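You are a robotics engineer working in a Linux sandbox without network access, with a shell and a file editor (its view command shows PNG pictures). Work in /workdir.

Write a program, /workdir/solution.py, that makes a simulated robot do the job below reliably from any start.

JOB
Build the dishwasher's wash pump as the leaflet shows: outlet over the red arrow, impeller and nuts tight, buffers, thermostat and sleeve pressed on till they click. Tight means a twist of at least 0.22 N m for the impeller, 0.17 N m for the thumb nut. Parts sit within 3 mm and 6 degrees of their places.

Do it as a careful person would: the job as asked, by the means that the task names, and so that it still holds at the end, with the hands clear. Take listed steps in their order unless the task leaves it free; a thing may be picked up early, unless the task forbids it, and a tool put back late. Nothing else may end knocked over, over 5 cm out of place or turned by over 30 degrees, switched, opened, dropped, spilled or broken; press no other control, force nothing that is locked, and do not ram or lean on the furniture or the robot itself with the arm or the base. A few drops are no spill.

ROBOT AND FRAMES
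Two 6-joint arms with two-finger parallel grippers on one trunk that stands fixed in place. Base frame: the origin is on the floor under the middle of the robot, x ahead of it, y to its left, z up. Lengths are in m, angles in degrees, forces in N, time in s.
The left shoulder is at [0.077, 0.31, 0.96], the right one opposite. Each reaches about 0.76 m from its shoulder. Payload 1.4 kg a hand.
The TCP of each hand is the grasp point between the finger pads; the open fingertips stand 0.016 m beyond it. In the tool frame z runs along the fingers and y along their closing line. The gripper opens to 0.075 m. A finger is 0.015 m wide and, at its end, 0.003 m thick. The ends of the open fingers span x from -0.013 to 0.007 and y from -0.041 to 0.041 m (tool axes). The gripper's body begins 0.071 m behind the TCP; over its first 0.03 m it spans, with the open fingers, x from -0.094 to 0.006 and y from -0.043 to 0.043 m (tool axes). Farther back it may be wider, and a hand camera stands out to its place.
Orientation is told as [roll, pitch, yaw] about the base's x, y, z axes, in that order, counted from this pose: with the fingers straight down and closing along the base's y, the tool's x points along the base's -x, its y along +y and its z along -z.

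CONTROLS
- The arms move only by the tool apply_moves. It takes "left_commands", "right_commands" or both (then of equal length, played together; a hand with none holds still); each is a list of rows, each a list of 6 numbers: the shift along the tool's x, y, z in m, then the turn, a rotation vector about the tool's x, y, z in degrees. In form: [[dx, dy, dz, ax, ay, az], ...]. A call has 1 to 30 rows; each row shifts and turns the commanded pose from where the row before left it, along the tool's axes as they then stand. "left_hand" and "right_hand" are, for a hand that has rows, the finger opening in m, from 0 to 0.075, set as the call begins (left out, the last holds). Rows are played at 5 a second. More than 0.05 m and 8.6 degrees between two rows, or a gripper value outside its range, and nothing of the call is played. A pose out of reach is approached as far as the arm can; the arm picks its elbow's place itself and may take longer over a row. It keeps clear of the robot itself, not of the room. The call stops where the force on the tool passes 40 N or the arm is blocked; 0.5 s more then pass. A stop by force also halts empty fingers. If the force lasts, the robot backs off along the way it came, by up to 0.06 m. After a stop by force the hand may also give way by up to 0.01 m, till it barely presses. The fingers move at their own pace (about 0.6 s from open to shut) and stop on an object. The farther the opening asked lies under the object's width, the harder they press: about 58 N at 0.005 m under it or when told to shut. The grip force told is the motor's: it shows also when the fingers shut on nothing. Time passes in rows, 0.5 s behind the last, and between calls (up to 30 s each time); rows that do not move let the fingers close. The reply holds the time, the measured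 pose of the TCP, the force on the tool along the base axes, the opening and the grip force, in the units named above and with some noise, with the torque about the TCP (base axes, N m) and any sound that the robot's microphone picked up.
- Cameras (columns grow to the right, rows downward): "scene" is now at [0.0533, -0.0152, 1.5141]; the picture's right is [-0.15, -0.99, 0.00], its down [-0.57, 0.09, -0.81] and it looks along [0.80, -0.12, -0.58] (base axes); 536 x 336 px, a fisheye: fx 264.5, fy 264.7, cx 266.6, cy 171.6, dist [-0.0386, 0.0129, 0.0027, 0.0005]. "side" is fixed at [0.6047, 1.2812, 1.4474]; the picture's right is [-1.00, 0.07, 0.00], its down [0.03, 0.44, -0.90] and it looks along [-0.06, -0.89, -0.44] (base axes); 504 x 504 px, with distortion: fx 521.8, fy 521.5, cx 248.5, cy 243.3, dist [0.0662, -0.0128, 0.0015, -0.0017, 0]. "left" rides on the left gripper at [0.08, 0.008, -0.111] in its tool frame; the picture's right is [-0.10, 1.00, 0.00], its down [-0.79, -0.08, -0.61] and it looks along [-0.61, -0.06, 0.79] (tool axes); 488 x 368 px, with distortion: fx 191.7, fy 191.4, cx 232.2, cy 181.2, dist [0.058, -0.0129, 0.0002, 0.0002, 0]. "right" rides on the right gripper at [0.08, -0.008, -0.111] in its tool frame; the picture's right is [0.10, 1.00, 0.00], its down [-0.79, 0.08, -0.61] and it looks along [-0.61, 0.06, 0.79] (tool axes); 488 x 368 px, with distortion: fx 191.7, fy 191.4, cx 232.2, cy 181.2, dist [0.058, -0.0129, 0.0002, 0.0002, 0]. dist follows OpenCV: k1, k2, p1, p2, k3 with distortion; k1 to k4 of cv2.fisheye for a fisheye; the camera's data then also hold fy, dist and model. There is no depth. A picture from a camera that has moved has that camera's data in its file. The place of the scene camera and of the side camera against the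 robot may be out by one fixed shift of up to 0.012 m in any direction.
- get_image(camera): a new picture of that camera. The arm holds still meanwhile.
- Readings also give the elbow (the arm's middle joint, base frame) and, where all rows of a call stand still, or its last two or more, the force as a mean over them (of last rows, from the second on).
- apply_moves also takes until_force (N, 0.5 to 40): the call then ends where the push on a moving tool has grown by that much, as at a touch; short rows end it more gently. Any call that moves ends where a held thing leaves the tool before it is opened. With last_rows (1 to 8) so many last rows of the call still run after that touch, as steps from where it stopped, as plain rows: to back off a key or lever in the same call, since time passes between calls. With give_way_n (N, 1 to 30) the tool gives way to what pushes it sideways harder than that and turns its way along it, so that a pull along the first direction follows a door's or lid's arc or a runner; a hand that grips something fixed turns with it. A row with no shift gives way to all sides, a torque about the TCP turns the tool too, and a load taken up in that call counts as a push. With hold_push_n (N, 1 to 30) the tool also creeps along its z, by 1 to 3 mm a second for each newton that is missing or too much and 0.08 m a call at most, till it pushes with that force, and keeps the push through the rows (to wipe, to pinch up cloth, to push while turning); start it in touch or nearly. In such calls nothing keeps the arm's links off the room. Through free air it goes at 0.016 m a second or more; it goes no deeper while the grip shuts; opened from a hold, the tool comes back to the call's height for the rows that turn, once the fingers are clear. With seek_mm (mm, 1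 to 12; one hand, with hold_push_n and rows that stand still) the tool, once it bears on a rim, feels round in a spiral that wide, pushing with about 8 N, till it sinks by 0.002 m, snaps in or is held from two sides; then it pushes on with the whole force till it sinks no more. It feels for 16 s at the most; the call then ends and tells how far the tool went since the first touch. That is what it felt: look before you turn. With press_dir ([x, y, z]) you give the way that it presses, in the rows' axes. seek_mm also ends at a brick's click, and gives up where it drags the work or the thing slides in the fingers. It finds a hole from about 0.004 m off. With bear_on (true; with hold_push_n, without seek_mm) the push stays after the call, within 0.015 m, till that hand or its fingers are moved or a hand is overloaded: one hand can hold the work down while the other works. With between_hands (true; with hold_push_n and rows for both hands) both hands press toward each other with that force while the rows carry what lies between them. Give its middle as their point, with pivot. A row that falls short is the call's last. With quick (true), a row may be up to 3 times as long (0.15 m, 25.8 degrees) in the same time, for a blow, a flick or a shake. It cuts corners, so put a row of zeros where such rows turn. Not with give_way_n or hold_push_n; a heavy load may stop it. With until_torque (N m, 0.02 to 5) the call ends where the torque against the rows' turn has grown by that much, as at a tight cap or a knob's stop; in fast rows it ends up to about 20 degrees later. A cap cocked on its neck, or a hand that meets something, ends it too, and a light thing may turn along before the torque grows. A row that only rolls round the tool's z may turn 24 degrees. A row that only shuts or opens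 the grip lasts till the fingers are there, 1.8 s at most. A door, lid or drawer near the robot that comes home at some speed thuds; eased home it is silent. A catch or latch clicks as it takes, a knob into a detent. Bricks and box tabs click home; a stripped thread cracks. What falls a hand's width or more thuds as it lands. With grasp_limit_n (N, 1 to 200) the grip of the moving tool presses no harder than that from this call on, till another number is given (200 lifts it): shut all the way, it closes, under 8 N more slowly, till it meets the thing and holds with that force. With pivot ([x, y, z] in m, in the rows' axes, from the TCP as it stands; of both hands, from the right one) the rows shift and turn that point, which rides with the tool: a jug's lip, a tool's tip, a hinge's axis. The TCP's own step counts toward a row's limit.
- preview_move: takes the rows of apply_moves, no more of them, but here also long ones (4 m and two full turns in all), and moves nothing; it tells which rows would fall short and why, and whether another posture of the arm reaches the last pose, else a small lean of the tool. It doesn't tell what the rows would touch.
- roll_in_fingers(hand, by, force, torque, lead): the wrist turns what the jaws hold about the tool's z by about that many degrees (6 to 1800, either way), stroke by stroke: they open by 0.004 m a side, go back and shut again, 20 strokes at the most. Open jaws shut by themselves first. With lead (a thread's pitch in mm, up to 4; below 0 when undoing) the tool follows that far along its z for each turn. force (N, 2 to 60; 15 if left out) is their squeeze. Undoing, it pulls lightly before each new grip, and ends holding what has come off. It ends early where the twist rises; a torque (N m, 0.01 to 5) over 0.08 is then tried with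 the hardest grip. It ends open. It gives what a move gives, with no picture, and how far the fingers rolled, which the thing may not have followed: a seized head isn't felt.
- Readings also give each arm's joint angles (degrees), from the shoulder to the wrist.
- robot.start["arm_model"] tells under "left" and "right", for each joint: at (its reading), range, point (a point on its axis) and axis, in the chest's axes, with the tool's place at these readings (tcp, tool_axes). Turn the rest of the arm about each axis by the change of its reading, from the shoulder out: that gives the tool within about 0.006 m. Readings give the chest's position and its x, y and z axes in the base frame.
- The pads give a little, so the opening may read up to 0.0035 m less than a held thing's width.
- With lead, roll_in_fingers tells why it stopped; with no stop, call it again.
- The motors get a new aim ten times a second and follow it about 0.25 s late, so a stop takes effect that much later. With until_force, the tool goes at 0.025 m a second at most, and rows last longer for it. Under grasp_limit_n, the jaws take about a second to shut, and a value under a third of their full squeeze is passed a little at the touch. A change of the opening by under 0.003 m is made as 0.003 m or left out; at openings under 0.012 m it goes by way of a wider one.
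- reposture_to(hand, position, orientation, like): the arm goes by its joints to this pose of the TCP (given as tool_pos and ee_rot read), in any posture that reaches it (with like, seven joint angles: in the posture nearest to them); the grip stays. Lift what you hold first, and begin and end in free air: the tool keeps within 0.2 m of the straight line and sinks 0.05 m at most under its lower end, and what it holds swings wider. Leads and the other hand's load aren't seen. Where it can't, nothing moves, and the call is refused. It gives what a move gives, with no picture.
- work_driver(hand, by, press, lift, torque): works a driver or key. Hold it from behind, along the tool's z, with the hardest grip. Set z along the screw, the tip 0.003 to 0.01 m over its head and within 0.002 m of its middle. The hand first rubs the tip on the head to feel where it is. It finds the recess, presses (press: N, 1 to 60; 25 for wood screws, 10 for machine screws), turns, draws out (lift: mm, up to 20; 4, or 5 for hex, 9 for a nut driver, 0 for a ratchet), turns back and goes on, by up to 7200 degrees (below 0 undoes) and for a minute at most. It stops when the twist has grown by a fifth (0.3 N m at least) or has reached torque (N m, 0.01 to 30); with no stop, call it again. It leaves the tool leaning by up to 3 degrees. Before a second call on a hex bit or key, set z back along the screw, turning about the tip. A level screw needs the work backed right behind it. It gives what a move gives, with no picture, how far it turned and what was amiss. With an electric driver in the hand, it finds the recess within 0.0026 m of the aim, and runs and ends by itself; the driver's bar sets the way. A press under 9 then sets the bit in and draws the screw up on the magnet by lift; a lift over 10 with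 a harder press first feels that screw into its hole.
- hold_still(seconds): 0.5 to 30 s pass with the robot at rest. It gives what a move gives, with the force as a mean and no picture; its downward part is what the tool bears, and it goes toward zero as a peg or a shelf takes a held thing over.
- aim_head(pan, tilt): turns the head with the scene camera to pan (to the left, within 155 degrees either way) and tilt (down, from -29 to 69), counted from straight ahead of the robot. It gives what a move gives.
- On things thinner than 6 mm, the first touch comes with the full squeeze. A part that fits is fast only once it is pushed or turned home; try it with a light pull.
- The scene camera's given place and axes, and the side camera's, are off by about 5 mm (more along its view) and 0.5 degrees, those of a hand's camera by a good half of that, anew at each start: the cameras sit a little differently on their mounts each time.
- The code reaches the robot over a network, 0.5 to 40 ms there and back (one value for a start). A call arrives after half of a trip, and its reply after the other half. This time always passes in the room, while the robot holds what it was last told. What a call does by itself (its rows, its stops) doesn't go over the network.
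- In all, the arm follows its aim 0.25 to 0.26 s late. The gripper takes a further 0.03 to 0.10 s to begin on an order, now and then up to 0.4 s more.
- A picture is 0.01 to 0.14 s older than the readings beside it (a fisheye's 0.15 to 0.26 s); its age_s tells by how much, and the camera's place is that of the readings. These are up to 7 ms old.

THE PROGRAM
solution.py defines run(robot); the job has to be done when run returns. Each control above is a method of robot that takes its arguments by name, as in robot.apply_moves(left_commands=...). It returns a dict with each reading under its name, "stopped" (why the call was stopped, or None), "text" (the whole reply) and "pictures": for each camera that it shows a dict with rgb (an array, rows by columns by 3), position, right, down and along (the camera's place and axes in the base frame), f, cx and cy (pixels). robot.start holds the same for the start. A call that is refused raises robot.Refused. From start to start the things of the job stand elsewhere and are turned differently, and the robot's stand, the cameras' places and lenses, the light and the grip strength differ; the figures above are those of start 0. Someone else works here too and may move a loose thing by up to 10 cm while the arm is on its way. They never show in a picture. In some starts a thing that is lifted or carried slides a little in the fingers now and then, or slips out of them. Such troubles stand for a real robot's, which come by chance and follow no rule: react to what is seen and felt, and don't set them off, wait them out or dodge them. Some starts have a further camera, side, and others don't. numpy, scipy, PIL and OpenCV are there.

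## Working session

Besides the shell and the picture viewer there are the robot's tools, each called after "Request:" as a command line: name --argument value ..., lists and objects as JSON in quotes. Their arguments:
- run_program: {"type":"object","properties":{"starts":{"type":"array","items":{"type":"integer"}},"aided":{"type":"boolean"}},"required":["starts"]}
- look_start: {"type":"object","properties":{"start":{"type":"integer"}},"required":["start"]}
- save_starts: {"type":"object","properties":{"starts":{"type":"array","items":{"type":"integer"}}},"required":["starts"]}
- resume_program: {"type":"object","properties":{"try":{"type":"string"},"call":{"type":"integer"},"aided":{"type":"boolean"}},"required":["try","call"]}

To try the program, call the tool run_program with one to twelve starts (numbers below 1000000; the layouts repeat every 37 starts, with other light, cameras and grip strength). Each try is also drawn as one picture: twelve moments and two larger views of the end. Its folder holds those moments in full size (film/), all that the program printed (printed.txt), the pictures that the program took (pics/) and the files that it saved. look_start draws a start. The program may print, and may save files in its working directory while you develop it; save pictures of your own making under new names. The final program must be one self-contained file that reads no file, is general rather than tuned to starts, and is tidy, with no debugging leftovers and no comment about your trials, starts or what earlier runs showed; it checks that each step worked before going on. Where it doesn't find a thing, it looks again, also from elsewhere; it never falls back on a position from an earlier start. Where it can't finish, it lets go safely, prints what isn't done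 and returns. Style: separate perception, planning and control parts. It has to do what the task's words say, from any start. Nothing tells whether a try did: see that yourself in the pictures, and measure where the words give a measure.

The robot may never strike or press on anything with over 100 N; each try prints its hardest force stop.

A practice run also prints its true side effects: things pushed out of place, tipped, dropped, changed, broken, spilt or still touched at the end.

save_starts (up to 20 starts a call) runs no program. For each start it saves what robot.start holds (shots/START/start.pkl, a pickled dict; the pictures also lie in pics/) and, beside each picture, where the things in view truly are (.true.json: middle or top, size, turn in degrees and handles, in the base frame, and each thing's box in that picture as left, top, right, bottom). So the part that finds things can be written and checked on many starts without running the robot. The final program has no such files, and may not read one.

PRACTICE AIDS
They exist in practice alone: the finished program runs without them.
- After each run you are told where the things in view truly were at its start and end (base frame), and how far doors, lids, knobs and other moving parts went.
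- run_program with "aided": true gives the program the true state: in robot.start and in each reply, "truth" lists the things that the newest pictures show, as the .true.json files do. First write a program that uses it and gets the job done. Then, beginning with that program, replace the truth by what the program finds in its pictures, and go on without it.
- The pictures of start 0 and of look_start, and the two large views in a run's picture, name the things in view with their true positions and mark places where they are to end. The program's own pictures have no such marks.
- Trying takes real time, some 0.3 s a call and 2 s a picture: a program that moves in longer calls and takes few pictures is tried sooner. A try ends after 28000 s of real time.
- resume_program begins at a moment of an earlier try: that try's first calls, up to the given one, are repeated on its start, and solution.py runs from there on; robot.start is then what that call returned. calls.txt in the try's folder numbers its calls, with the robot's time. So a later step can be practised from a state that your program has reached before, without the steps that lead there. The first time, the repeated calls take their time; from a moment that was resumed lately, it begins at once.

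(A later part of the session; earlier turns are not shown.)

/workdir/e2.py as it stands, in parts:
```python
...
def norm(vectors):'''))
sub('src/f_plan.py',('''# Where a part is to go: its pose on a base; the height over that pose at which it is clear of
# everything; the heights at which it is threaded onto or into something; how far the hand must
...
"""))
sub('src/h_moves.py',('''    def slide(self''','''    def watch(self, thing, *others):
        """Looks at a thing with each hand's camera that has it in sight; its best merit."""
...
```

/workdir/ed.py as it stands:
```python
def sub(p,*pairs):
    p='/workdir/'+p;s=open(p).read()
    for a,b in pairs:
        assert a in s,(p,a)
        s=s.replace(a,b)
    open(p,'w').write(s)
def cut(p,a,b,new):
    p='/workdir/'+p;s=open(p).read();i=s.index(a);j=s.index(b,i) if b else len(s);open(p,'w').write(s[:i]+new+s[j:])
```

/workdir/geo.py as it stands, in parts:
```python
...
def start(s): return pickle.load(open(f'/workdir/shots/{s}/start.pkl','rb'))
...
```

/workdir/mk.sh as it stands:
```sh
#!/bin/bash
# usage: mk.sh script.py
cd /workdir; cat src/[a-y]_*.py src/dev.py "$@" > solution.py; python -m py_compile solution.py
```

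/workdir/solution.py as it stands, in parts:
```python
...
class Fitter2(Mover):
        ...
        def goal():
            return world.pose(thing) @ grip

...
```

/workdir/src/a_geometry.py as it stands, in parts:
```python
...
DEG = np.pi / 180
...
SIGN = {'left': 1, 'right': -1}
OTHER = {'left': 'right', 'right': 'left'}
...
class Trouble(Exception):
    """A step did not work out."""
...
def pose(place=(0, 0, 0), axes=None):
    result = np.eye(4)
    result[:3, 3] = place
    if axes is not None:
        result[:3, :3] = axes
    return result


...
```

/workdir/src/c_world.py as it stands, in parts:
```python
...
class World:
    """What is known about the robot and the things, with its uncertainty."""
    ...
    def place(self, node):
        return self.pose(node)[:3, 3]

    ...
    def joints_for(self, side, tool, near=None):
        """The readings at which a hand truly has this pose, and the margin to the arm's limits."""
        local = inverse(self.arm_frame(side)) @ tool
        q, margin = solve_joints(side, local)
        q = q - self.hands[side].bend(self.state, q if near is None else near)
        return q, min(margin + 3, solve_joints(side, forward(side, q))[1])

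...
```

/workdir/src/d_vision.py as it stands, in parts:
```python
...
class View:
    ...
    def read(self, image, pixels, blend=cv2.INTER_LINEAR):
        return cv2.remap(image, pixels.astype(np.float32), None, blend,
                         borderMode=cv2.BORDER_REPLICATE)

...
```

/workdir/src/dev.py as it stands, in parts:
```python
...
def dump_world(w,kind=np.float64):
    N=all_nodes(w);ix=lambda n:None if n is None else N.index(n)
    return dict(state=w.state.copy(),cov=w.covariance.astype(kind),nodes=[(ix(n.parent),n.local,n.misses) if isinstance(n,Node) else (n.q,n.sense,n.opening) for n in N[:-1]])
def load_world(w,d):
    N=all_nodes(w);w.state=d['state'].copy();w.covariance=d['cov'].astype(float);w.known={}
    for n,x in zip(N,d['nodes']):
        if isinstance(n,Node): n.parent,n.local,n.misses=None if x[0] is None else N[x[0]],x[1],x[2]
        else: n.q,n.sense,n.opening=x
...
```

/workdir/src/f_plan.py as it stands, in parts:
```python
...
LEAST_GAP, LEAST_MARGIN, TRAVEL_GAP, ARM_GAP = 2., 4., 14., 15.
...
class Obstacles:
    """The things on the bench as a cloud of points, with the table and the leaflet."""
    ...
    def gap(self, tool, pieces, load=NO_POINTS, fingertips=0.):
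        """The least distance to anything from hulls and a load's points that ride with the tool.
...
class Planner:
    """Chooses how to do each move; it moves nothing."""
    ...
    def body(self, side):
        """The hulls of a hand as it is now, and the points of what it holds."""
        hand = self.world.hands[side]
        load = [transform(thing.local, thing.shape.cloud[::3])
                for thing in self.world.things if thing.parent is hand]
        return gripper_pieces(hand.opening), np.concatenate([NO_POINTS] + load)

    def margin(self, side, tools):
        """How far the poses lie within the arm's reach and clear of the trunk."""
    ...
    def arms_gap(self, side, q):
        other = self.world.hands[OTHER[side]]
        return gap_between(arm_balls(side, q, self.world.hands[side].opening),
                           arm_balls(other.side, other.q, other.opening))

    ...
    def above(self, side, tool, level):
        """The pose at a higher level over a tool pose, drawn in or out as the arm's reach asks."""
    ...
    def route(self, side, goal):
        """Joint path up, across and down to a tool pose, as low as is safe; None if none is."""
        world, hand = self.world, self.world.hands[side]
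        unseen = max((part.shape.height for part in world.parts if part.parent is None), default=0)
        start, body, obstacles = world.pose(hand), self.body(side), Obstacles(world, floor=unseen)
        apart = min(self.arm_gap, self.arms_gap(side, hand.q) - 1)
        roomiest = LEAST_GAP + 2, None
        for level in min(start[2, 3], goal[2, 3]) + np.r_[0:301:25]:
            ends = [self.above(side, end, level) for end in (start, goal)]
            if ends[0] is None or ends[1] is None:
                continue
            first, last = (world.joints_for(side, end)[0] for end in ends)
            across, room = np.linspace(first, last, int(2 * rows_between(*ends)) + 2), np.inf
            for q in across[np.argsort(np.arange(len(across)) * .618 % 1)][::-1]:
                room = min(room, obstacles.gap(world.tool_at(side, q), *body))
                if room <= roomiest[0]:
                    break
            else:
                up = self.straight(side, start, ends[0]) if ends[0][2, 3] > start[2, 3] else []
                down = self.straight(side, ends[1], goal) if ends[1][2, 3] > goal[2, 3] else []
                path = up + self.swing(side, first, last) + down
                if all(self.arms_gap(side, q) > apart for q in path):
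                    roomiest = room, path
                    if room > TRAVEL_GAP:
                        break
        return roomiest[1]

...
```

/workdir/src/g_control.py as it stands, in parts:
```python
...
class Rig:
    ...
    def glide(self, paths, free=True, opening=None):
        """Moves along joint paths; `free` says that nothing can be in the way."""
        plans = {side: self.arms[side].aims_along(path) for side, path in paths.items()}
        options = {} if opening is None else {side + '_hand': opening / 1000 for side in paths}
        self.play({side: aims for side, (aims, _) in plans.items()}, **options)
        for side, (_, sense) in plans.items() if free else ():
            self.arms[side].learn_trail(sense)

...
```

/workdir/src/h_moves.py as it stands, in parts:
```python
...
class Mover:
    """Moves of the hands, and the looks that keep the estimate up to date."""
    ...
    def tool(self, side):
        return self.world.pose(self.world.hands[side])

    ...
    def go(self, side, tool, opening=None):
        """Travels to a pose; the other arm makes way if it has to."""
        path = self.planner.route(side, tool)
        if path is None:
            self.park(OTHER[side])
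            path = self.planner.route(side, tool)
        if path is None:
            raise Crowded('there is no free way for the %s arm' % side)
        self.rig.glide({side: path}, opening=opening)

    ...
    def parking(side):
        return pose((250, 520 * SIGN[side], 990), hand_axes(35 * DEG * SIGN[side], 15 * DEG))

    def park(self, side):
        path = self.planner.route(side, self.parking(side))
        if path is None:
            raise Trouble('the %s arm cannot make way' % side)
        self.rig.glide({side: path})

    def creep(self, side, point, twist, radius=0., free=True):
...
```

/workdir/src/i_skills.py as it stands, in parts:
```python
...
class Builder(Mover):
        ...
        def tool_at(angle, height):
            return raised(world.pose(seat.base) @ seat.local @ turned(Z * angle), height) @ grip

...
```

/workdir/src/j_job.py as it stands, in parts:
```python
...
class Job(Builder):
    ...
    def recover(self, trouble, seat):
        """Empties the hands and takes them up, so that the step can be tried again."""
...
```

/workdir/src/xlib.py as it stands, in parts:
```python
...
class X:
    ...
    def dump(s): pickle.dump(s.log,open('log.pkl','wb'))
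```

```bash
    Step('capacitor', 'motor', (*CUP, BASE_TOP), 20.8),
    Step('slinger', 'motor', (0, 0, 52), 50.7),
    Step('seal plate', 'motor', (0, 0, 62), 66.1),
    Step('seal seat', 'motor', (0, 0, 66.5), 36.2),
    Step('spring seal', 'motor', (0, 0, 78.5), 24.2),
    Step('impeller', 'motor', (0, 0, 92.5), 10.2, fixing='thread'),
    Step('gasket', 'seal plate', (0, 0, 4.5), 9., 44., 'stretch'),
    Step('heater tube', 'seal plate', (0, 0, 4.5), 9.5, 44.),
    Step('guide ring', 'heater tube', (0, 0, 22.5), 21.),
    Step('housing', 'motor', (0, 0, 70.5), 17.6, 58.),
] + [Step('nut', 'motor', (*stud, 118), 10.1, fixing='thread') for stud in STUDS] + [
    Step('thermostat', 'housing', (*SOCKET, 52), 9.1, fixing='click'),
    Step('sleeve', 'housing', (0, 0, 47), 27., fixing='click'),
    Step('clamp ring', 'sleeve', (0, 0, 3.5), 36.1),
]
# Where the fingertips press on a part that has to go further down: height on it, and opening.
POKES = {'buffer': (19.6, 0), 'thermostat': (27, 0), 'sleeve': (3.5, 40), 'slinger': (3, 17), 'gasket': (4, 0)}
ATTEMPTS = 9
WORK_PLACE = (390., 0, TABLE_HEIGHT)  # where both arms reach the motor well
MAT = np.array([(-115., -40, 0), (0, 40, 0)])  # the motor's places on its mat, in the bench's frame


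class Job(Builder):
    """The steps of the leaflet, each checked, and tried again where it has not worked."""

    def __init__(self, robot):
        super().__init__(robot)
        self.fitted, self.tight = [], set()

    def loose(self, name):
        return [part for part in self.world.found() if part.name == name and part not in self.fitted]

    def set_up(self):
        """Finds everything, and draws the motor nearer if the arms would hardly reach it."""
        world = self.world
        self.find_bench()
        self.survey(lambda: all(part.parent is not None for part in world.parts))
        place = np.clip(transform(inverse(world.pose(world.bench)), WORK_PLACE), *MAT)
        for _ in range(4):
            seat = Seat(world.bench, pose(place, world.motor.local[:3, :3]))
            if norm(difference(seat.local, world.motor.local)[:2]) < 25:
                break
            try:
                plan = self.planner.transfer(world.motor, world.pose(world.motor), seat)
                if plan is None:
                    break
                if self.pick(plan.side, world.motor, plan.grip):
                    self.drag(plan.side, transform(world.pose(world.bench), place))
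                    self.leave_motor(plan.side, seat)
                else:
                    self.find_motor()
            except Trouble as trouble:
                note('TROUBLE', trouble)
                for side in SIGN:
                    self.leave_motor(side, seat)
                self.find_motor()

    def leave_motor(self, side, seat):
        motor = self.world.motor
        if self.held(side) is motor:
            self.let_go(side, motor, seat)
            self.world.constrain(motor, seat.base, seat.local, [2, 3, 4], spread(0, .05, .02, 0)[2:5])
            self.world.loosen(motor, spread(2, 0, 0, 3))
        self.rise(side)
        self.look(side, motor)

    def rise(self, side):
        """Takes a hand up off whatever it is near."""
        if Obstacles(self.world).gap(self.tool(side), *self.planner.body(side)) < 20:
            self.lift(side, 60)

    def seat_for(self, step):
        base = next(thing for thing in [self.world.motor] + self.fitted if thing.name == step.base)
        return Seat(base, pose(step.place), step.gate, max(step.gate, step.clear),
                    -90 * DEG * (step.fixing == 'thread'), (step.gate + 2) * (step.fixing == 'stretch'))

    def choose(self, name, seat):
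        """A loose part of this kind and the plan for it; by way of a free place, if need be."""
        world, planner = self.world, self.planner
        things = sorted(self.loose(name), key=lambda thing: (round(tilt_of(thing.local) / .3), norm(world.place(thing)[:2])))
        for plan_for in (lambda thing: planner.transfer(thing, world.pose(thing), seat),
                         lambda thing: planner.detour(thing, seat)):
            for thing in things:
                plan = plan_for(thing)
                if plan:
                    return thing, plan
        raise Trouble('no hand can bring the %s to its place' % name if things else 'the %s is not to be found' % name)

    def fetch(self, name, seat):
        """Takes up a part; returns the hand, the part and the turn of the seat that suits the grip."""
        world = self.world
        for _ in range(5):
            self.survey(lambda: self.loose(name))
            thing, plan = self.choose(name, seat)
            side, height = plan.side, 35 if thing.parent is world.bench else seat.clear + 15
            note('plan', name, side, plan.score, plan.seat.base.name, 'lean', tilt_of(-plan.grip) / DEG)
            if not self.pick(side, thing, plan.grip):
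                self.rise(side)
                self.look(side, thing, seek=True)
                continue
            self.lift(side, height)
            self.check_hold(side, thing)
            world.loosen(thing, SLIDE)
            self.check_hold(side, thing, self.look(side, thing).get(thing, 1))
            note('in hand', difference(thing.local, inverse(plan.grip))[:3], difference(thing.local, inverse(plan.grip))[3:] / DEG)
            chosen = plan.seat
            if rows_between(thing.local, inverse(plan.grip)) > .4 and chosen.base is not world.bench:
                chosen = self.planner.placing(side, name, inverse(thing.local), seat, Obstacles(world))[1]
            if chosen is None:
                raise Trouble('the %s sits badly in the fingers' % name)
            if chosen.base is not world.bench:
                return side, thing, chosen
            self.put_down(side, thing, chosen)
        raise Trouble('the %s could not be taken up' % name)

    def put_away(self, side, thing):
        """Sets a held part down at a free place, standing if the hand can do that."""
        world, planner = self.world, self.planner
        ways = resting_ways(thing.name)
        across = abs(thing.local[2, 2]) < .6
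        for spot in itertools.islice(planner.free_places(thing, (350, 260 * SIGN[side], 0)), 12):
            for rest in ways[0] if across else ways[-1][:1]:
                local = inverse(world.pose(world.bench)) @ pose(spot) @ rest
                if across:
                    local = local @ turned(Z * (bearing(-local[2]) - bearing(thing.local[2])))
                seat = planner.placing(side, thing.name, inverse(thing.local), Seat(world.bench, local), Obstacles(world))[1]
                if seat:
                    return self.put_down(side, thing, seat)
        raise Trouble('there is no place to set the %s down' % thing.name)

    def recover(self, trouble, seat):
        """Empties the hands and takes them up, so that the step can be tried again."""
        world = self.world
        self.planner.arm_gap += 10 * isinstance(trouble, Crowded)
        for side in SIGN:
            thing, hand = self.held(side), world.hands[side]
            if thing and hand.opening < hand.width - 3:
                thing.parent = None
            elif thing and self.threaded(thing, seat):
                self.rig.ease(side)
                self.let_go(side, thing, seat)
            elif thing:
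                self.rise(side)
                self.put_away(side, thing)
            self.rise(side)
        self.find_motor()

    def spots_on(self, thing):
        """Points to press on, with headings for the hand. A ring is pressed where it is highest."""
        height, aside = POKES[thing.name][0], HOLDS[thing.name].aside
        if not aside:
            return [(Z * height, heading, 0) for heading in HEADINGS]
        there, points = self.world.pose(thing), ring(aside + .7, height, 24)
        return [(point, bearing(there[:3, :3] @ (point * (1, 1, 0))) + way * 90 * DEG, 2 * there[2, :3] @ point)
                for point in points for way in (1, -1)]

    def drive_home(self, side, thing, seat, fixing, attempt):
        """Takes a held part the rest of its way, makes it fast, and lets go of it."""
        foot = thing.local[:3, 3]
        if fixing == 'stretch':
            self.align(side, thing, seat)
        else:
            if not self.threaded(thing, seat):
                self.thread(side, thing, seat)
            self.run_down(side, thing, seat, loose=fixing is None)
        if fixing == 'thread':
            self.screw(side, thing, seat)
            self.tight.add(thing)
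        elif fixing == 'click' and tilt_of(-self.tool(side)) < 50 * DEG:
            self.press(side, foot, FIRM_PUSH)
        elif fixing != 'stretch':
            self.press(side, foot, min(3.5 + 6 * attempt, 16))
        self.let_go(side, thing, seat)
        self.world.loosen(thing, spread(0, 1 + .5 * max(self.height(thing, seat), 0), 0, 0))

    def sits_well(self, side, thing, seat):
        """Takes the hand away and looks whether a part is on its seat."""
        merit = 0
        for height in (25, max(35, thing.shape.height - 10)):
            self.lift(side, height)
            merit = max(merit, self.watch(thing))
        for camera in (side, OTHER[side]):
            if merit < GONE:
                merit = self.inspect(camera, thing, 200.)
        if merit < GONE:
            thing.parent = None
            return False
        twist = self.offset(thing, seat)[0]
        note('RESULT', thing.name, 'merit', merit, -twist[:3], twist[3:] / DEG, 'z', self.world.relative(thing, self.world.motor)[2, 3])
        return norm(twist[:3]) < 2.4 and norm(twist[3:]) < min(4.5 * DEG, 2.5 / thing.shape.radius)

    def attempt(self, step, seat, count):
        """Does what is still missing of a step; returns the hand that worked and the part."""
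        world = self.world
        thing = next((part for part in self.loose(step.part) if self.threaded(part, seat)), None)
        if thing is None:
            side, thing, seat = self.fetch(step.part, seat)
            self.bring(side, thing, seat)
            self.drive_home(side, thing, seat, step.fixing, 0)
        elif step.part in POKES:
            most = FIRM_PUSH if step.fixing == 'click' else min(6 + 4 * count, 22)
            side = self.poke(thing, self.spots_on(thing), POKES[step.part][1], most)
        else:
            plan = self.planner.transfer(thing, world.pose(thing), seat)
            if plan is None or not self.pick(plan.side, thing, plan.grip):
                raise Trouble('the %s cannot be taken hold of again' % step.part)
            side = plan.side
            self.drive_home(side, thing, seat, step.fixing, count)
        return side, thing

    def carry_out(self, step):
        world, seat, clicks = self.world, self.seat_for(step), self.rig.clicks
        self.planner.arm_gap, trouble = ARM_GAP, None
        for count in range(ATTEMPTS):
            try:
                if trouble:
                    self.recover(trouble, seat)
                trouble = None
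                side, thing = self.attempt(step, seat, count)
                fast = {'click': self.rig.clicks > clicks, 'thread': thing in self.tight}.get(step.fixing, True)
                if self.sits_well(side, thing, seat) and fast:
                    self.fitted.append(thing)
                    world.loosen(world.motor, spread(.2, 0, 0, .1))
                    return
            except Trouble as new_trouble:
                note('TROUBLE', new_trouble)
                trouble = new_trouble
        raise Trouble(str(trouble or 'the %s does not get home' % step.part))

    def withdraw(self, seat):
        """Lets go of what is held, as safely as can be, and parks both hands."""
        for act in (lambda: self.recover(None, seat), lambda: self.park('left'), lambda: self.park('right')):
            try:
                act()
            except Trouble as trouble:
                print('While withdrawing:', trouble)


EOF
cat > x7.py <<'EOF'
import json
def run(robot):
    robot=Rec(robot);job=Job(robot);w=job.world;s=int(os.getcwd().split('start')[-1])
    todo=json.load(open('/workdir/todo.json')).get(str(s),list(range(18)));step=STEPS[0]
    try:
        job.set_up();note('motor now',w.place(w.motor))
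        for k in todo:
            step=STEPS[k];note('STEP',k,step.part,time.time()-robot.t,time.process_time())
            try: job.carry_out(step)
            except Trouble as e:
                note('FAILED',k,e);job.withdraw(job.seat_for(step))
                if step.part in ('seal plate','housing','heater tube','sleeve'): break
        job.go_both({side:job.parking(side) for side in SIGN})
    except Exception: note(traceback.format_exc())
    note('END',time.time()-robot.t,time.process_time())
EOF
echo '{}' > todo.json
python - <<'EOF'
from ed import *
sub('fake.py',("th=G['Fitter2'].take_hold if 'Fitter2' in G else G['Builder'].take_hold","th=G['Builder'].take_hold"),
("def take(self,side,thing): R.want=HOLDS[thing.name].width;return th(self,side,thing)","def take(self,side,thing,sq): R.want=HOLDS[thing.name].width;R.turns=getattr(R,'turns',0)+1;return th(self,side,thing,sq)\n    pr=G['Builder'].press\n    def press(self,side,point,most):\n        t=self.tool(side);pr(self,side,point,4);self.rig.clicks+=most>30;self.slide(side,t)\n    lg=G['Builder'].let_go\n    def let_go(self,side,thing,seat):\n        lg(self,side,thing,seat)\n        if seat.gate: thing.local=self.as_turned(thing,seat).local;self.world.known={}\n    G['Builder'].press=press;G['Builder'].let_go=let_go;G['Rig'].twist=lambda self,side:.45*(R.turns%4==0 or np.random.rand()<.2);M.find_motor=lambda self:None"),
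("(G.get('Fitter2') or G['Builder'])","G['Builder']"))
EOF
export OMP_NUM_THREADS=1 OPENBLAS_NUM_THREADS=1; time python fake.py x7.py "(520,20)"; grep -E "STEP|plan|TROUBLE|FAILED|RESULT|range|Error|File|END|poke" tmp/start999/notes.txt | cut -c1-150 | head -80
```

```text
778.8999999999972 278
  12   17.8 STEP 0 buffer 0.64 0.98
  12   17.8 plan buffer right 19.17 motor lean 36.00
  33   44.9 RESULT buffer merit 0.70 [-0. -0. -0.] [-0. -0. -0.] z 8.30
  33   44.9 STEP 1 buffer 2.41 2.75
  33   44.9 plan buffer right 21.72 motor lean 15.00
  53   71.3 RESULT buffer merit 0.70 [-0. -0. -0.] [0. 0. 0.] z 8.30
  53   71.3 STEP 2 capacitor 3.92 4.26
  53   71.3 plan capacitor right 22.22 motor lean 22.00
  74   99.8 RESULT capacitor merit 0.70 [-0. -0. -0.] [-0. -0. -0.] z 8.30
  74   99.8 STEP 3 slinger 5.24 5.58
  74   99.8 plan slinger left 21.83 motor lean 15.00
 104  135.0 RESULT slinger merit 0.70 [-0. -0. -0.] [0. 0. 0.] z 52.00
 104  135.0 STEP 4 seal plate 6.94 7.27
 104  135.0 plan seal plate left 21.32 motor lean 22.00
 131  166.7 RESULT seal plate merit 0.70 [-0. -0. -0.] [0. 0. 0.] z 62.00
 131  166.7 STEP 5 seal seat 8.15 8.49
 131  166.7 plan seal seat left 20.18 motor lean 15.00
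 154  192.4 RESULT seal seat merit 0.70 [-0. -0. -0.] [-0.  0. -0.] z 66.50
 154  192.4 STEP 6 spring seal 9.48 9.82
 154  192.4 plan spring seal left 22.11 motor lean 15.00
 176  216.8 RESULT spring seal merit 0.70 [-0. -0. -0.] [0. 0. 0.] z 78.50
 176  216.8 STEP 7 impeller 10.74 11.08
 176  216.8 plan impeller left 22.95 motor lean 15.00
 190  234.0 range -100.00 80.00
 197  242.1 RESULT impeller merit 0.70 [-0. -0. -0.] [-0.  0.  0.] z 92.50
 197  242.1 STEP 8 gasket 12.69 13.03
 197  242.1 plan gasket left 18.74 seal plate lean 22.00
 213  261.9 RESULT gasket merit 0.70 [-0. -0. -0.] [0. 0. 0.] z 66.43
 213  261.9 STEP 9 heater tube 14.61 14.95
 213  261.9 plan heater tube left 22.21 seal plate lean 15.00
 239  292.7 RESULT heater tube merit 0.70 [-0. -0. -0.] [-0.  0. -0.] z 66.43
 239  292.7 STEP 10 guide ring 16.30 16.64
 239  292.7 plan guide ring left 19.12 heater tube lean 15.00
 262  319.4 RESULT guide ring merit 0.70 [-0. -0. -0.] [0. 0. 0.] z 88.92
 262  319.4 STEP 11 housing 17.67 18.00
 262  319.4 plan housing right 21.58 motor lean 22.00
 287  352.5 RESULT housing merit 0.70 [-0. -0. -0.] [0. 0. 0.] z 70.50
 287  352.5 STEP 12 nut 18.81 19.14
 287  352.5 plan nut right 20.29 motor lean 22.00
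 301  369.5 range -130.00 40.00
 314  390.0 RESULT nut merit 0.70 [-0. -0. -0.] [-0.  0.  0.] z 118.00
 314  390.0 STEP 13 nut 20.97 21.31
 314  390.0 plan nut right 21.38 motor lean 15.00
 328  409.2 range -100.00 80.00
 335  417.3 RESULT nut merit 0.70 [-0. -0. -0.] [ 0.  0. -0.] z 118.00
 335  417.3 STEP 14 nut 23.38 23.71
 335  417.3 plan nut right 21.96 motor lean 15.00
 349  436.7 range -100.00 80.00
 375  492.3 RESULT nut merit 0.70 [-0. -0. -0.] [0. 0. 0.] z 118.00
 375  492.3 STEP 15 thermostat 25.99 26.33
 375  492.3 plan thermostat right 19.28 bench lean 110.00
 390  516.2 plan thermostat left 16.28 housing lean 70.00
 399  538.1 TROUBLE there is no free way for the left arm
 407  546.1 plan thermostat left 16.08 housing lean 70.00
 415  559.3 TROUBLE there is no free way for the left arm
 423  566.7 plan thermostat left 16.07 housing lean 70.00
 431  578.7 TROUBLE there is no free way for the left arm
 439  586.1 plan thermostat left 16.08 housing lean 70.00
 447  598.5 TROUBLE there is no free way for the left arm
 455  605.9 plan thermostat left 16.08 housing lean 70.00
 463  618.7 TROUBLE there is no free way for the left arm
 471  626.1 plan thermostat left 16.08 housing lean 70.00
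 479  641.3 TROUBLE there is no free way for the left arm
 487  648.7 plan thermostat left 16.08 housing lean 70.00
 495  663.9 TROUBLE there is no free way for the left arm
 503  671.3 plan thermostat left 16.08 housing lean 70.00
 511  686.5 TROUBLE there is no free way for the left arm
 519  693.9 plan thermostat left 16.08 housing lean 70.00
 527  706.7 TROUBLE there is no free way for the left arm
 527  706.7 FAILED 15 there is no free way for the left arm
 537  717.7 STEP 16 sleeve 35.83 36.16
 537  717.7 plan sleeve right 19.21 housing lean 29.00
 561  746.9 RESULT sleeve merit 0.70 [-0. -0. -0.] [-0. -0.  0.] z 117.27
 561  746.9 STEP 17 clamp ring 36.95 37.27
 561  746.9 plan clamp ring right 20.83 sleeve lean 15.00
 584  774.4 RESULT clamp ring merit 0.70 [-0. -0. -0.] [-0. -0.  0.] z 120.76
 585  778.9 END 38.52 38.84
real	0m38.961s
user	0m38.794s
sys	0m0.100s
```

```bash
cd /workdir && python - <<'EOF'
from ed import *
sub('src/f_plan.py',("""        roomiest = LEAST_GAP + 2, None
        for level in min(start[2, 3], goal[2, 3]) + np.r_[0:301:25]:
            ends = [self.above(side, end, level) for end in (start, goal)]
            if ends[0] is None or ends[1] is None:
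                continue
""","""        roomiest, ends = (LEAST_GAP + 2, None), [start, goal]
        for level in min(start[2, 3], goal[2, 3]) + np.r_[0:301:25]:
            higher = [self.above(side, end, level) for end in (start, goal)]
            ends = [old if new is None else new for old, new in zip(ends, higher)]
"""))
sub('src/h_moves.py',("""        path = self.planner.route(side, tool)
        if path is None:
            self.park(OTHER[side])
            path = self.planner.route(side, tool)
        if path is None:
            raise Crowded""","""        path = self.planner.route(side, tool)
        for hindrance in (OTHER[side], side):
            if path is None:
                self.park(hindrance)
                path = self.planner.route(side, tool)
        if path is None:
            raise Crowded"""),('''"""Travels to a pose; the other arm makes way if it has to."""''','''"""Travels to a pose. If need be the other arm makes way, and this one goes round by its parking place."""'''))
EOF
export OMP_NUM_THREADS=1 OPENBLAS_NUM_THREADS=1; for m in "(520,20)" "(560,-70)" "(480,90)"; do python fake.py x7.py "$m"; grep -E "TROUBLE|FAILED|Error|File|END|poke|plan thermo|bench" tmp/start999/notes.txt | cut -c1-150 | head -20; done
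```

```text
608.2999999999973 250
 368  474.8 plan thermostat right 19.27 bench lean 110.00
 383  498.7 plan thermostat left 16.26 housing lean 70.00
 404  531.6 poke thermostat right lean 15.00
 463  608.3 END 30.53 30.84
While withdrawing: the left arm cannot make way
631.5999999999975 244
 375  501.9 plan thermostat right 20.01 bench lean 110.00
 390  525.4 plan thermostat left 11.88 housing lean 80.00
 412  562.8 poke thermostat right lean 15.01
 412  562.8 TROUBLE the left arm cannot make way
 412  562.8 poke thermostat right lean 15.01
 412  562.8 TROUBLE the left arm cannot make way
 412  562.8 poke thermostat right lean 15.01
 412  562.8 TROUBLE the left arm cannot make way
 412  562.8 poke thermostat right lean 15.01
 412  562.8 TROUBLE the left arm cannot make way
 412  562.8 poke thermostat right lean 15.01
 412  562.8 TROUBLE the left arm cannot make way
 412  562.8 poke thermostat right lean 15.01
 412  562.8 TROUBLE the left arm cannot make way
 412  562.8 poke thermostat right lean 15.01
 412  562.8 TROUBLE the left arm cannot make way
 412  562.8 poke thermostat right lean 15.01
 412  562.8 TROUBLE the left arm cannot make way
 412  562.8 FAILED 15 the left arm cannot make way
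 462  631.6 END 34.48 34.73
618.9999999999973 244
 378  512.2 plan thermostat right 13.93 housing lean 80.00
 399  539.3 poke thermostat left lean 15.01
 460  619.0 END 34.06 34.32
```

```bash
cd /workdir && cat > dbg1.py <<'EOF'
exec(open('/workdir/x7.py').read())
_park=Mover.park
def park(self,side):
    try: _park(self,side)
    except Trouble:
        pickle.dump(dump_world(self.world),open('/workdir/tmp/w.pkl','wb'));raise SystemExit
Mover.park=park
EOF
export OMP_NUM_THREADS=1 OPENBLAS_NUM_THREADS=1; python fake.py dbg1.py "(560,-70)"; python - <<'EOF'
from lib import *
w=World(start(0));load_world(w,pickle.load(open('tmp/w.pkl','rb')));P=Planner(w)
for s in SIGN: print(s,w.place(w.hands[s]),w.hands[s].q/DEG,w.joints_for(s,w.pose(w.hands[s]))[1],P.arms_gap(s,w.hands[s].q),Obstacles(w).gap(w.pose(w.hands[s]),*P.body(s)))
s='left';st=w.pose(w.hands[s]);goal=Mover.parking(s);ob=Obstacles(w);ends=[st,goal]
for level in min(st[2,3],goal[2,3])+np.r_[0:301:25]:
    h=[P.above(s,e,level) for e in (st,goal)];ends=[o if n is None else n for o,n in zip(ends,h)]
    a,b=(w.joints_for(s,e)[0] for e in ends);qs=np.linspace(a,b,20)
    print(level,[x is None for x in h],min(ob.gap(w.tool_at(s,q),*P.body(s)) for q in qs),min(P.arms_gap(s,q) for q in qs))
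print(P.route('right',Mover.parking('right')) is None)
EOF
```

```text
left [386.24 -23.54 943.09] [ -58.43   13.92   44.14 -134.15   42.75   10.12] 39.85387512376478 33.97493826227719 30
right [473.36 -68.7  933.16] [ 28.76  31.72 -15.93 -41.56   4.35   9.32] 38.55237119639008 33.97493826227719 30
943.0919292060017 [False, False] 30 9.134172743759123
968.0919292060017 [False, False] 30 13.04953193834541
993.0919292060017 [False, False] 30 5.285796311182551
1018.0919292060017 [False, False] 30 5.842355008341201
1043.0919292060016 [False, False] 30 14.677733239129822
1068.0919292060016 [False, False] 30 13.077306901051543
1093.0919292060016 [False, False] 30 10.697521103351832
1118.0919292060016 [False, True] 30 14.578552240118754
1143.0919292060016 [False, True] 30 10.856972606635821
1168.0919292060016 [False, True] 30 7.755994907006709
1193.0919292060016 [False, True] 30 12.860727866343282
1218.0919292060016 [False, True] 30 24.77105960465188
1243.0919292060016 [False, True] 30 41.21940717250793
False
```

```bash
cd /workdir && python - <<'EOF'
from ed import *
sub('src/h_moves.py',("""        for hindrance in (OTHER[side], side):
            if path is None:
                self.park(hindrance)
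                path""","""        for hindrance in (OTHER[side], side, OTHER[side]):
            if path is None and self.park(hindrance):
                path"""),("""        path = self.planner.route(side, self.parking(side))
        if path is None:
            raise Trouble('the %s arm cannot make way' % side)
        self.rig.glide({side: path})
""","""        \"\"\"Takes an arm out of the way, if need be after a step aside. True if it could.\"\"\"
        sidesteps = [pose((x, y * SIGN[side], z)) @ self.tool(side)
                     for x, y, z in ((0, 90, 20), (-60, 40, 20), (-40, 0, 70), (40, 60, 20))]
        for sidestep in [None] + sidesteps:
            if sidestep is not None:
                reachable = self.planner.margin(side, [sidestep]) > LEAST_MARGIN
                path = self.planner.route(side, sidestep) if reachable else None
                if path is None:
                    continue
                self.rig.glide({side: path})
            path = self.planner.route(side, self.parking(side))
            if path is not None:
                self.rig.glide({side: path})
                return True
        return False
"""))
sub('src/j_job.py',("""        for act in (lambda: self.recover(None, seat), lambda: self.park('left'), lambda: self.park('right')):
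            try:
                act()
            except Trouble as trouble:
                print('While withdrawing:', trouble)
""","""        try:
            self.recover(None, seat)
        except Trouble as trouble:
            print('While withdrawing:', trouble)
"""))
EOF
export OMP_NUM_THREADS=1 OPENBLAS_NUM_THREADS=1; for m in "(560,-70)" ; do python fake.py x7.py "$m"; grep -E "TROUBLE|FAILED|Error|File|END|poke|plan thermo|bench" tmp/start999/notes.txt | cut -c1-150 | head -20; done
echo '{"15":[3,4,5,6,7,8],"7":[4,11,12,15,16,17],"3":[0,1,2,4,8,9,10,11,13],"2":[0,3,4,5,6,7]}' > todo.json; ./mk.sh x7.py
```

```text
609.1999999999973 247
 363  469.5 plan thermostat right 18.00 bench lean 120.00
 378  494.0 plan thermostat left 15.02 housing lean 80.00
 400  531.6 poke thermostat right lean 15.01
 460  609.2 END 27.32 27.59
```

Request:
run_program --starts '[15,7,3,2]'

```text
start 15: the program ran to its end; ended at 787 s after 639 calls; force stops 0; side effects: wp slinger on the floor; picture: runs/012_start15/film.png
truly, at the start (base frame, m): wash motor middle [0.57, -0.08, 0.804], turned -90.0 degrees; slinger ring middle [0.445, 0.3, 0.748], turned -90.0 degrees; seal plate middle [0.648, 0.265, 0.751], turned -90.0 degrees; seal seat middle [0.445, 0.25, 0.75], turned -90.0 degrees; spring seal middle [0.445, 0.198, 0.751], turned -90.0 degrees; housing gasket middle [0.658, 0.138, 0.754], turned -90.0 degrees; heater tube middle [0.523, 0.28, 0.758], turned -90.0 degrees; guide ring middle [0.538, 0.175, 0.754], turned -90.0 degrees; pump housing middle [0.648, -0.328, 0.781], turned -90.0 degrees; clamp ring middle [0.588, -0.455, 0.75], turned -90.0 degrees; motor capacitor middle [0.518, -0.282, 0.774], turned -90.0 degrees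; impeller middle [0.458, 0.13, 0.752], turned -90.0 degrees; thumb nut middle [0.445, -0.3, 0.751], turned -90.0 degrees; thumb nut middle [0.474, -0.565, 0.747], turned -146.0 degrees; thumb nut middle [0.39, -0.379, 0.747], turned 99.0 degrees; thermostat middle [0.548, -0.334, 0.751], turned 146.0 degrees
truly, at the end (base frame, m): wash motor middle [0.464, -0.042, 0.804], turned -100.0 degrees; slinger ring middle [0.37, 0.686, 0.004], turned -82.0 degrees; seal plate middle [0.474, -0.044, 0.809], turned -100.0 degrees; seal seat middle [0.463, -0.042, 0.813], turned -133.0 degrees; spring seal middle [0.464, -0.042, 0.826], turned -122.0 degrees; housing gasket middle [0.464, -0.043, 0.809], turned -112.0 degrees; heater tube middle [0.523, 0.28, 0.758], turned -90.0 degrees; guide ring middle [0.538, 0.175, 0.754], turned -90.0 degrees; pump housing middle [0.648, -0.328, 0.781], turned -90.0 degrees; clamp ring middle [0.588, -0.455, 0.75], turned -90.0 degrees; motor capacitor middle [0.518, -0.282, 0.774], turned -90.0 degrees; impeller middle [0.464, -0.042, 0.841], turned -76.0 degrees; thumb nut middle [0.445, -0.3, 0.751], turned -90.0 degrees; thumb nut middle [0.474, -0.565, 0.747], turned -146.0 degrees; thumb nut middle [0.39, -0.379, 0.747], turned 99.0 degrees; thermostat middle [0.548, -0.334, 0.751], turned 146.0 degrees

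start 7: the program ran to its end; ended at 343 s after 314 calls; force stops 0; side effects: none; picture: runs/012_start7/film.png
truly, at the start (base frame, m): wash motor middle [0.52, 0.12, 0.804], turned -90.0 degrees; slinger ring middle [0.359, 0.585, 0.745], turned -102.0 degrees; seal plate middle [0.598, 0.465, 0.751], turned -90.0 degrees; seal seat middle [0.395, 0.45, 0.75], turned -90.0 degrees; spring seal middle [0.395, 0.398, 0.751], turned -90.0 degrees; housing gasket middle [0.608, 0.338, 0.754], turned -90.0 degrees; heater tube middle [0.473, 0.48, 0.758], turned -90.0 degrees; guide ring middle [0.488, 0.375, 0.754], turned -90.0 degrees; pump housing middle [0.598, -0.128, 0.781], turned -90.0 degrees; clamp ring middle [0.538, -0.255, 0.75], turned -90.0 degrees; motor capacitor middle [0.468, -0.082, 0.774], turned -90.0 degrees; impeller middle [0.408, 0.33, 0.752], turned -90.0 degrees; thumb nut middle [0.395, -0.1, 0.751], turned -90.0 degrees; thumb nut middle [0.383, -0.158, 0.751], turned -18.0 degrees; thumb nut middle [0.336, -0.147, 0.747], turned -2.0 degrees; thermostat middle [0.458, -0.345, 0.747], turned -27.0 degrees
truly, at the end (base frame, m): wash motor middle [0.42, 0.081, 0.804], turned -76.0 degrees; slinger ring middle [0.359, 0.585, 0.745], turned -102.0 degrees; seal plate middle [0.417, 0.071, 0.809], turned 164.0 degrees; seal seat middle [0.395, 0.45, 0.75], turned -90.0 degrees; spring seal middle [0.395, 0.398, 0.751], turned -90.0 degrees; housing gasket middle [0.608, 0.338, 0.754], turned -90.0 degrees; heater tube middle [0.473, 0.48, 0.758], turned -90.0 degrees; guide ring middle [0.488, 0.375, 0.754], turned -90.0 degrees; pump housing middle [0.431, 0.075, 0.844], turned -76.0 degrees; clamp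 ring middle [0.539, -0.258, 0.75], turned -89.0 degrees; motor capacitor middle [0.467, -0.085, 0.774], turned -89.0 degrees; impeller middle [0.408, 0.33, 0.753], turned -90.0 degrees; thumb nut middle [0.394, -0.104, 0.751], turned -89.0 degrees; thumb nut middle [0.383, -0.163, 0.751], turned -17.0 degrees; thumb nut middle [0.336, -0.147, 0.747], turned -2.0 degrees; thermostat middle [0.458, -0.345, 0.747], turned -27.0 degrees

start 3: the program ran to its end; ended at 760 s after 653 calls; force stops 0; side effects: wp housing is still touched; picture: runs/012_start3/film.png
truly, at the start (base frame, m): wash motor middle [0.57, 0.07, 0.804], turned -90.0 degrees; slinger ring middle [0.445, 0.45, 0.748], turned -90.0 degrees; seal plate middle [0.648, 0.415, 0.751], turned -90.0 degrees; seal seat middle [0.445, 0.4, 0.75], turned -90.0 degrees; spring seal middle [0.445, 0.348, 0.751], turned -90.0 degrees; housing gasket middle [0.658, 0.288, 0.754], turned -90.0 degrees; heater tube middle [0.523, 0.43, 0.758], turned -90.0 degrees; guide ring middle [0.538, 0.325, 0.754], turned -90.0 degrees; pump housing middle [0.648, -0.178, 0.781], turned -90.0 degrees; clamp ring middle [0.421, -0.375, 0.746], turned -54.0 degrees; motor capacitor middle [0.518, -0.132, 0.774], turned -90.0 degrees; impeller middle [0.458, 0.28, 0.752], turned -90.0 degrees; thumb nut middle [0.445, -0.15, 0.751], turned -90.0 degrees; thumb nut middle [0.39, -0.305, 0.747], turned 105.0 degrees; thumb nut middle [0.434, -0.196, 0.751], turned -70.0 degrees; thermostat middle [0.568, -0.208, 0.751], turned -91.0 degrees
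truly, at the end (base frame, m): wash motor middle [0.46, 0.032, 0.804], turned -95.0 degrees; slinger ring middle [0.445, 0.45, 0.749], turned -90.0 degrees; seal plate middle [0.468, 0.031, 0.809], turned -95.0 degrees; seal seat middle [0.445, 0.4, 0.75], turned -90.0 degrees; spring seal middle [0.445, 0.348, 0.751], turned -90.0 degrees; housing gasket middle [0.458, 0.032, 0.809], turned -160.0 degrees; heater tube middle [0.458, 0.032, 0.821], turned -106.0 degrees; guide ring middle [0.458, 0.033, 0.839], turned -133.0 degrees; pump housing middle [0.246, -0.537, 0.947], turned -150.0 degrees; clamp ring middle [0.421, -0.375, 0.746], turned -54.0 degrees; motor capacitor middle [0.506, 0.111, 0.779], turned -90.0 degrees; impeller middle [0.458, 0.28, 0.753], turned -90.0 degrees; thumb nut middle [0.445, -0.15, 0.751], turned -90.0 degrees; thumb nut middle [0.39, -0.305, 0.747], turned 105.0 degrees; thumb nut middle [0.434, -0.196, 0.751], turned -70.0 degrees; thermostat middle [0.566, -0.209, 0.751], turned -175.0 degrees
While withdrawing: there is no place to set the housing down

start 2: the program ran to its end; ended at 1209 s after 916 calls; force stops 0; side effects: wp slinger on the floor; picture: runs/012_start2/film.png
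truly, at the start (base frame, m): wash motor middle [0.47, -0.03, 0.804], turned -90.0 degrees; slinger ring middle [0.345, 0.35, 0.748], turned -90.0 degrees; seal plate middle [0.548, 0.315, 0.751], turned -90.0 degrees; seal seat middle [0.345, 0.3, 0.75], turned -90.0 degrees; spring seal middle [0.369, 0.24, 0.751], turned -51.0 degrees; housing gasket middle [0.558, 0.188, 0.754], turned -90.0 degrees; heater tube middle [0.423, 0.33, 0.758], turned -90.0 degrees; guide ring middle [0.438, 0.225, 0.754], turned -90.0 degrees; pump housing middle [0.548, -0.278, 0.781], turned -90.0 degrees; clamp ring middle [0.488, -0.405, 0.75], turned -90.0 degrees; motor capacitor middle [0.418, -0.232, 0.774], turned -90.0 degrees; impeller middle [0.358, 0.18, 0.752], turned -90.0 degrees; thumb nut middle [0.345, -0.25, 0.751], turned -90.0 degrees; thumb nut middle [0.345, -0.31, 0.751], turned -90.0 degrees; thumb nut middle [0.458, -0.3, 0.751], turned 61.0 degrees; thermostat middle [0.429, -0.521, 0.747], turned -103.0 degrees
truly, at the end (base frame, m):
```

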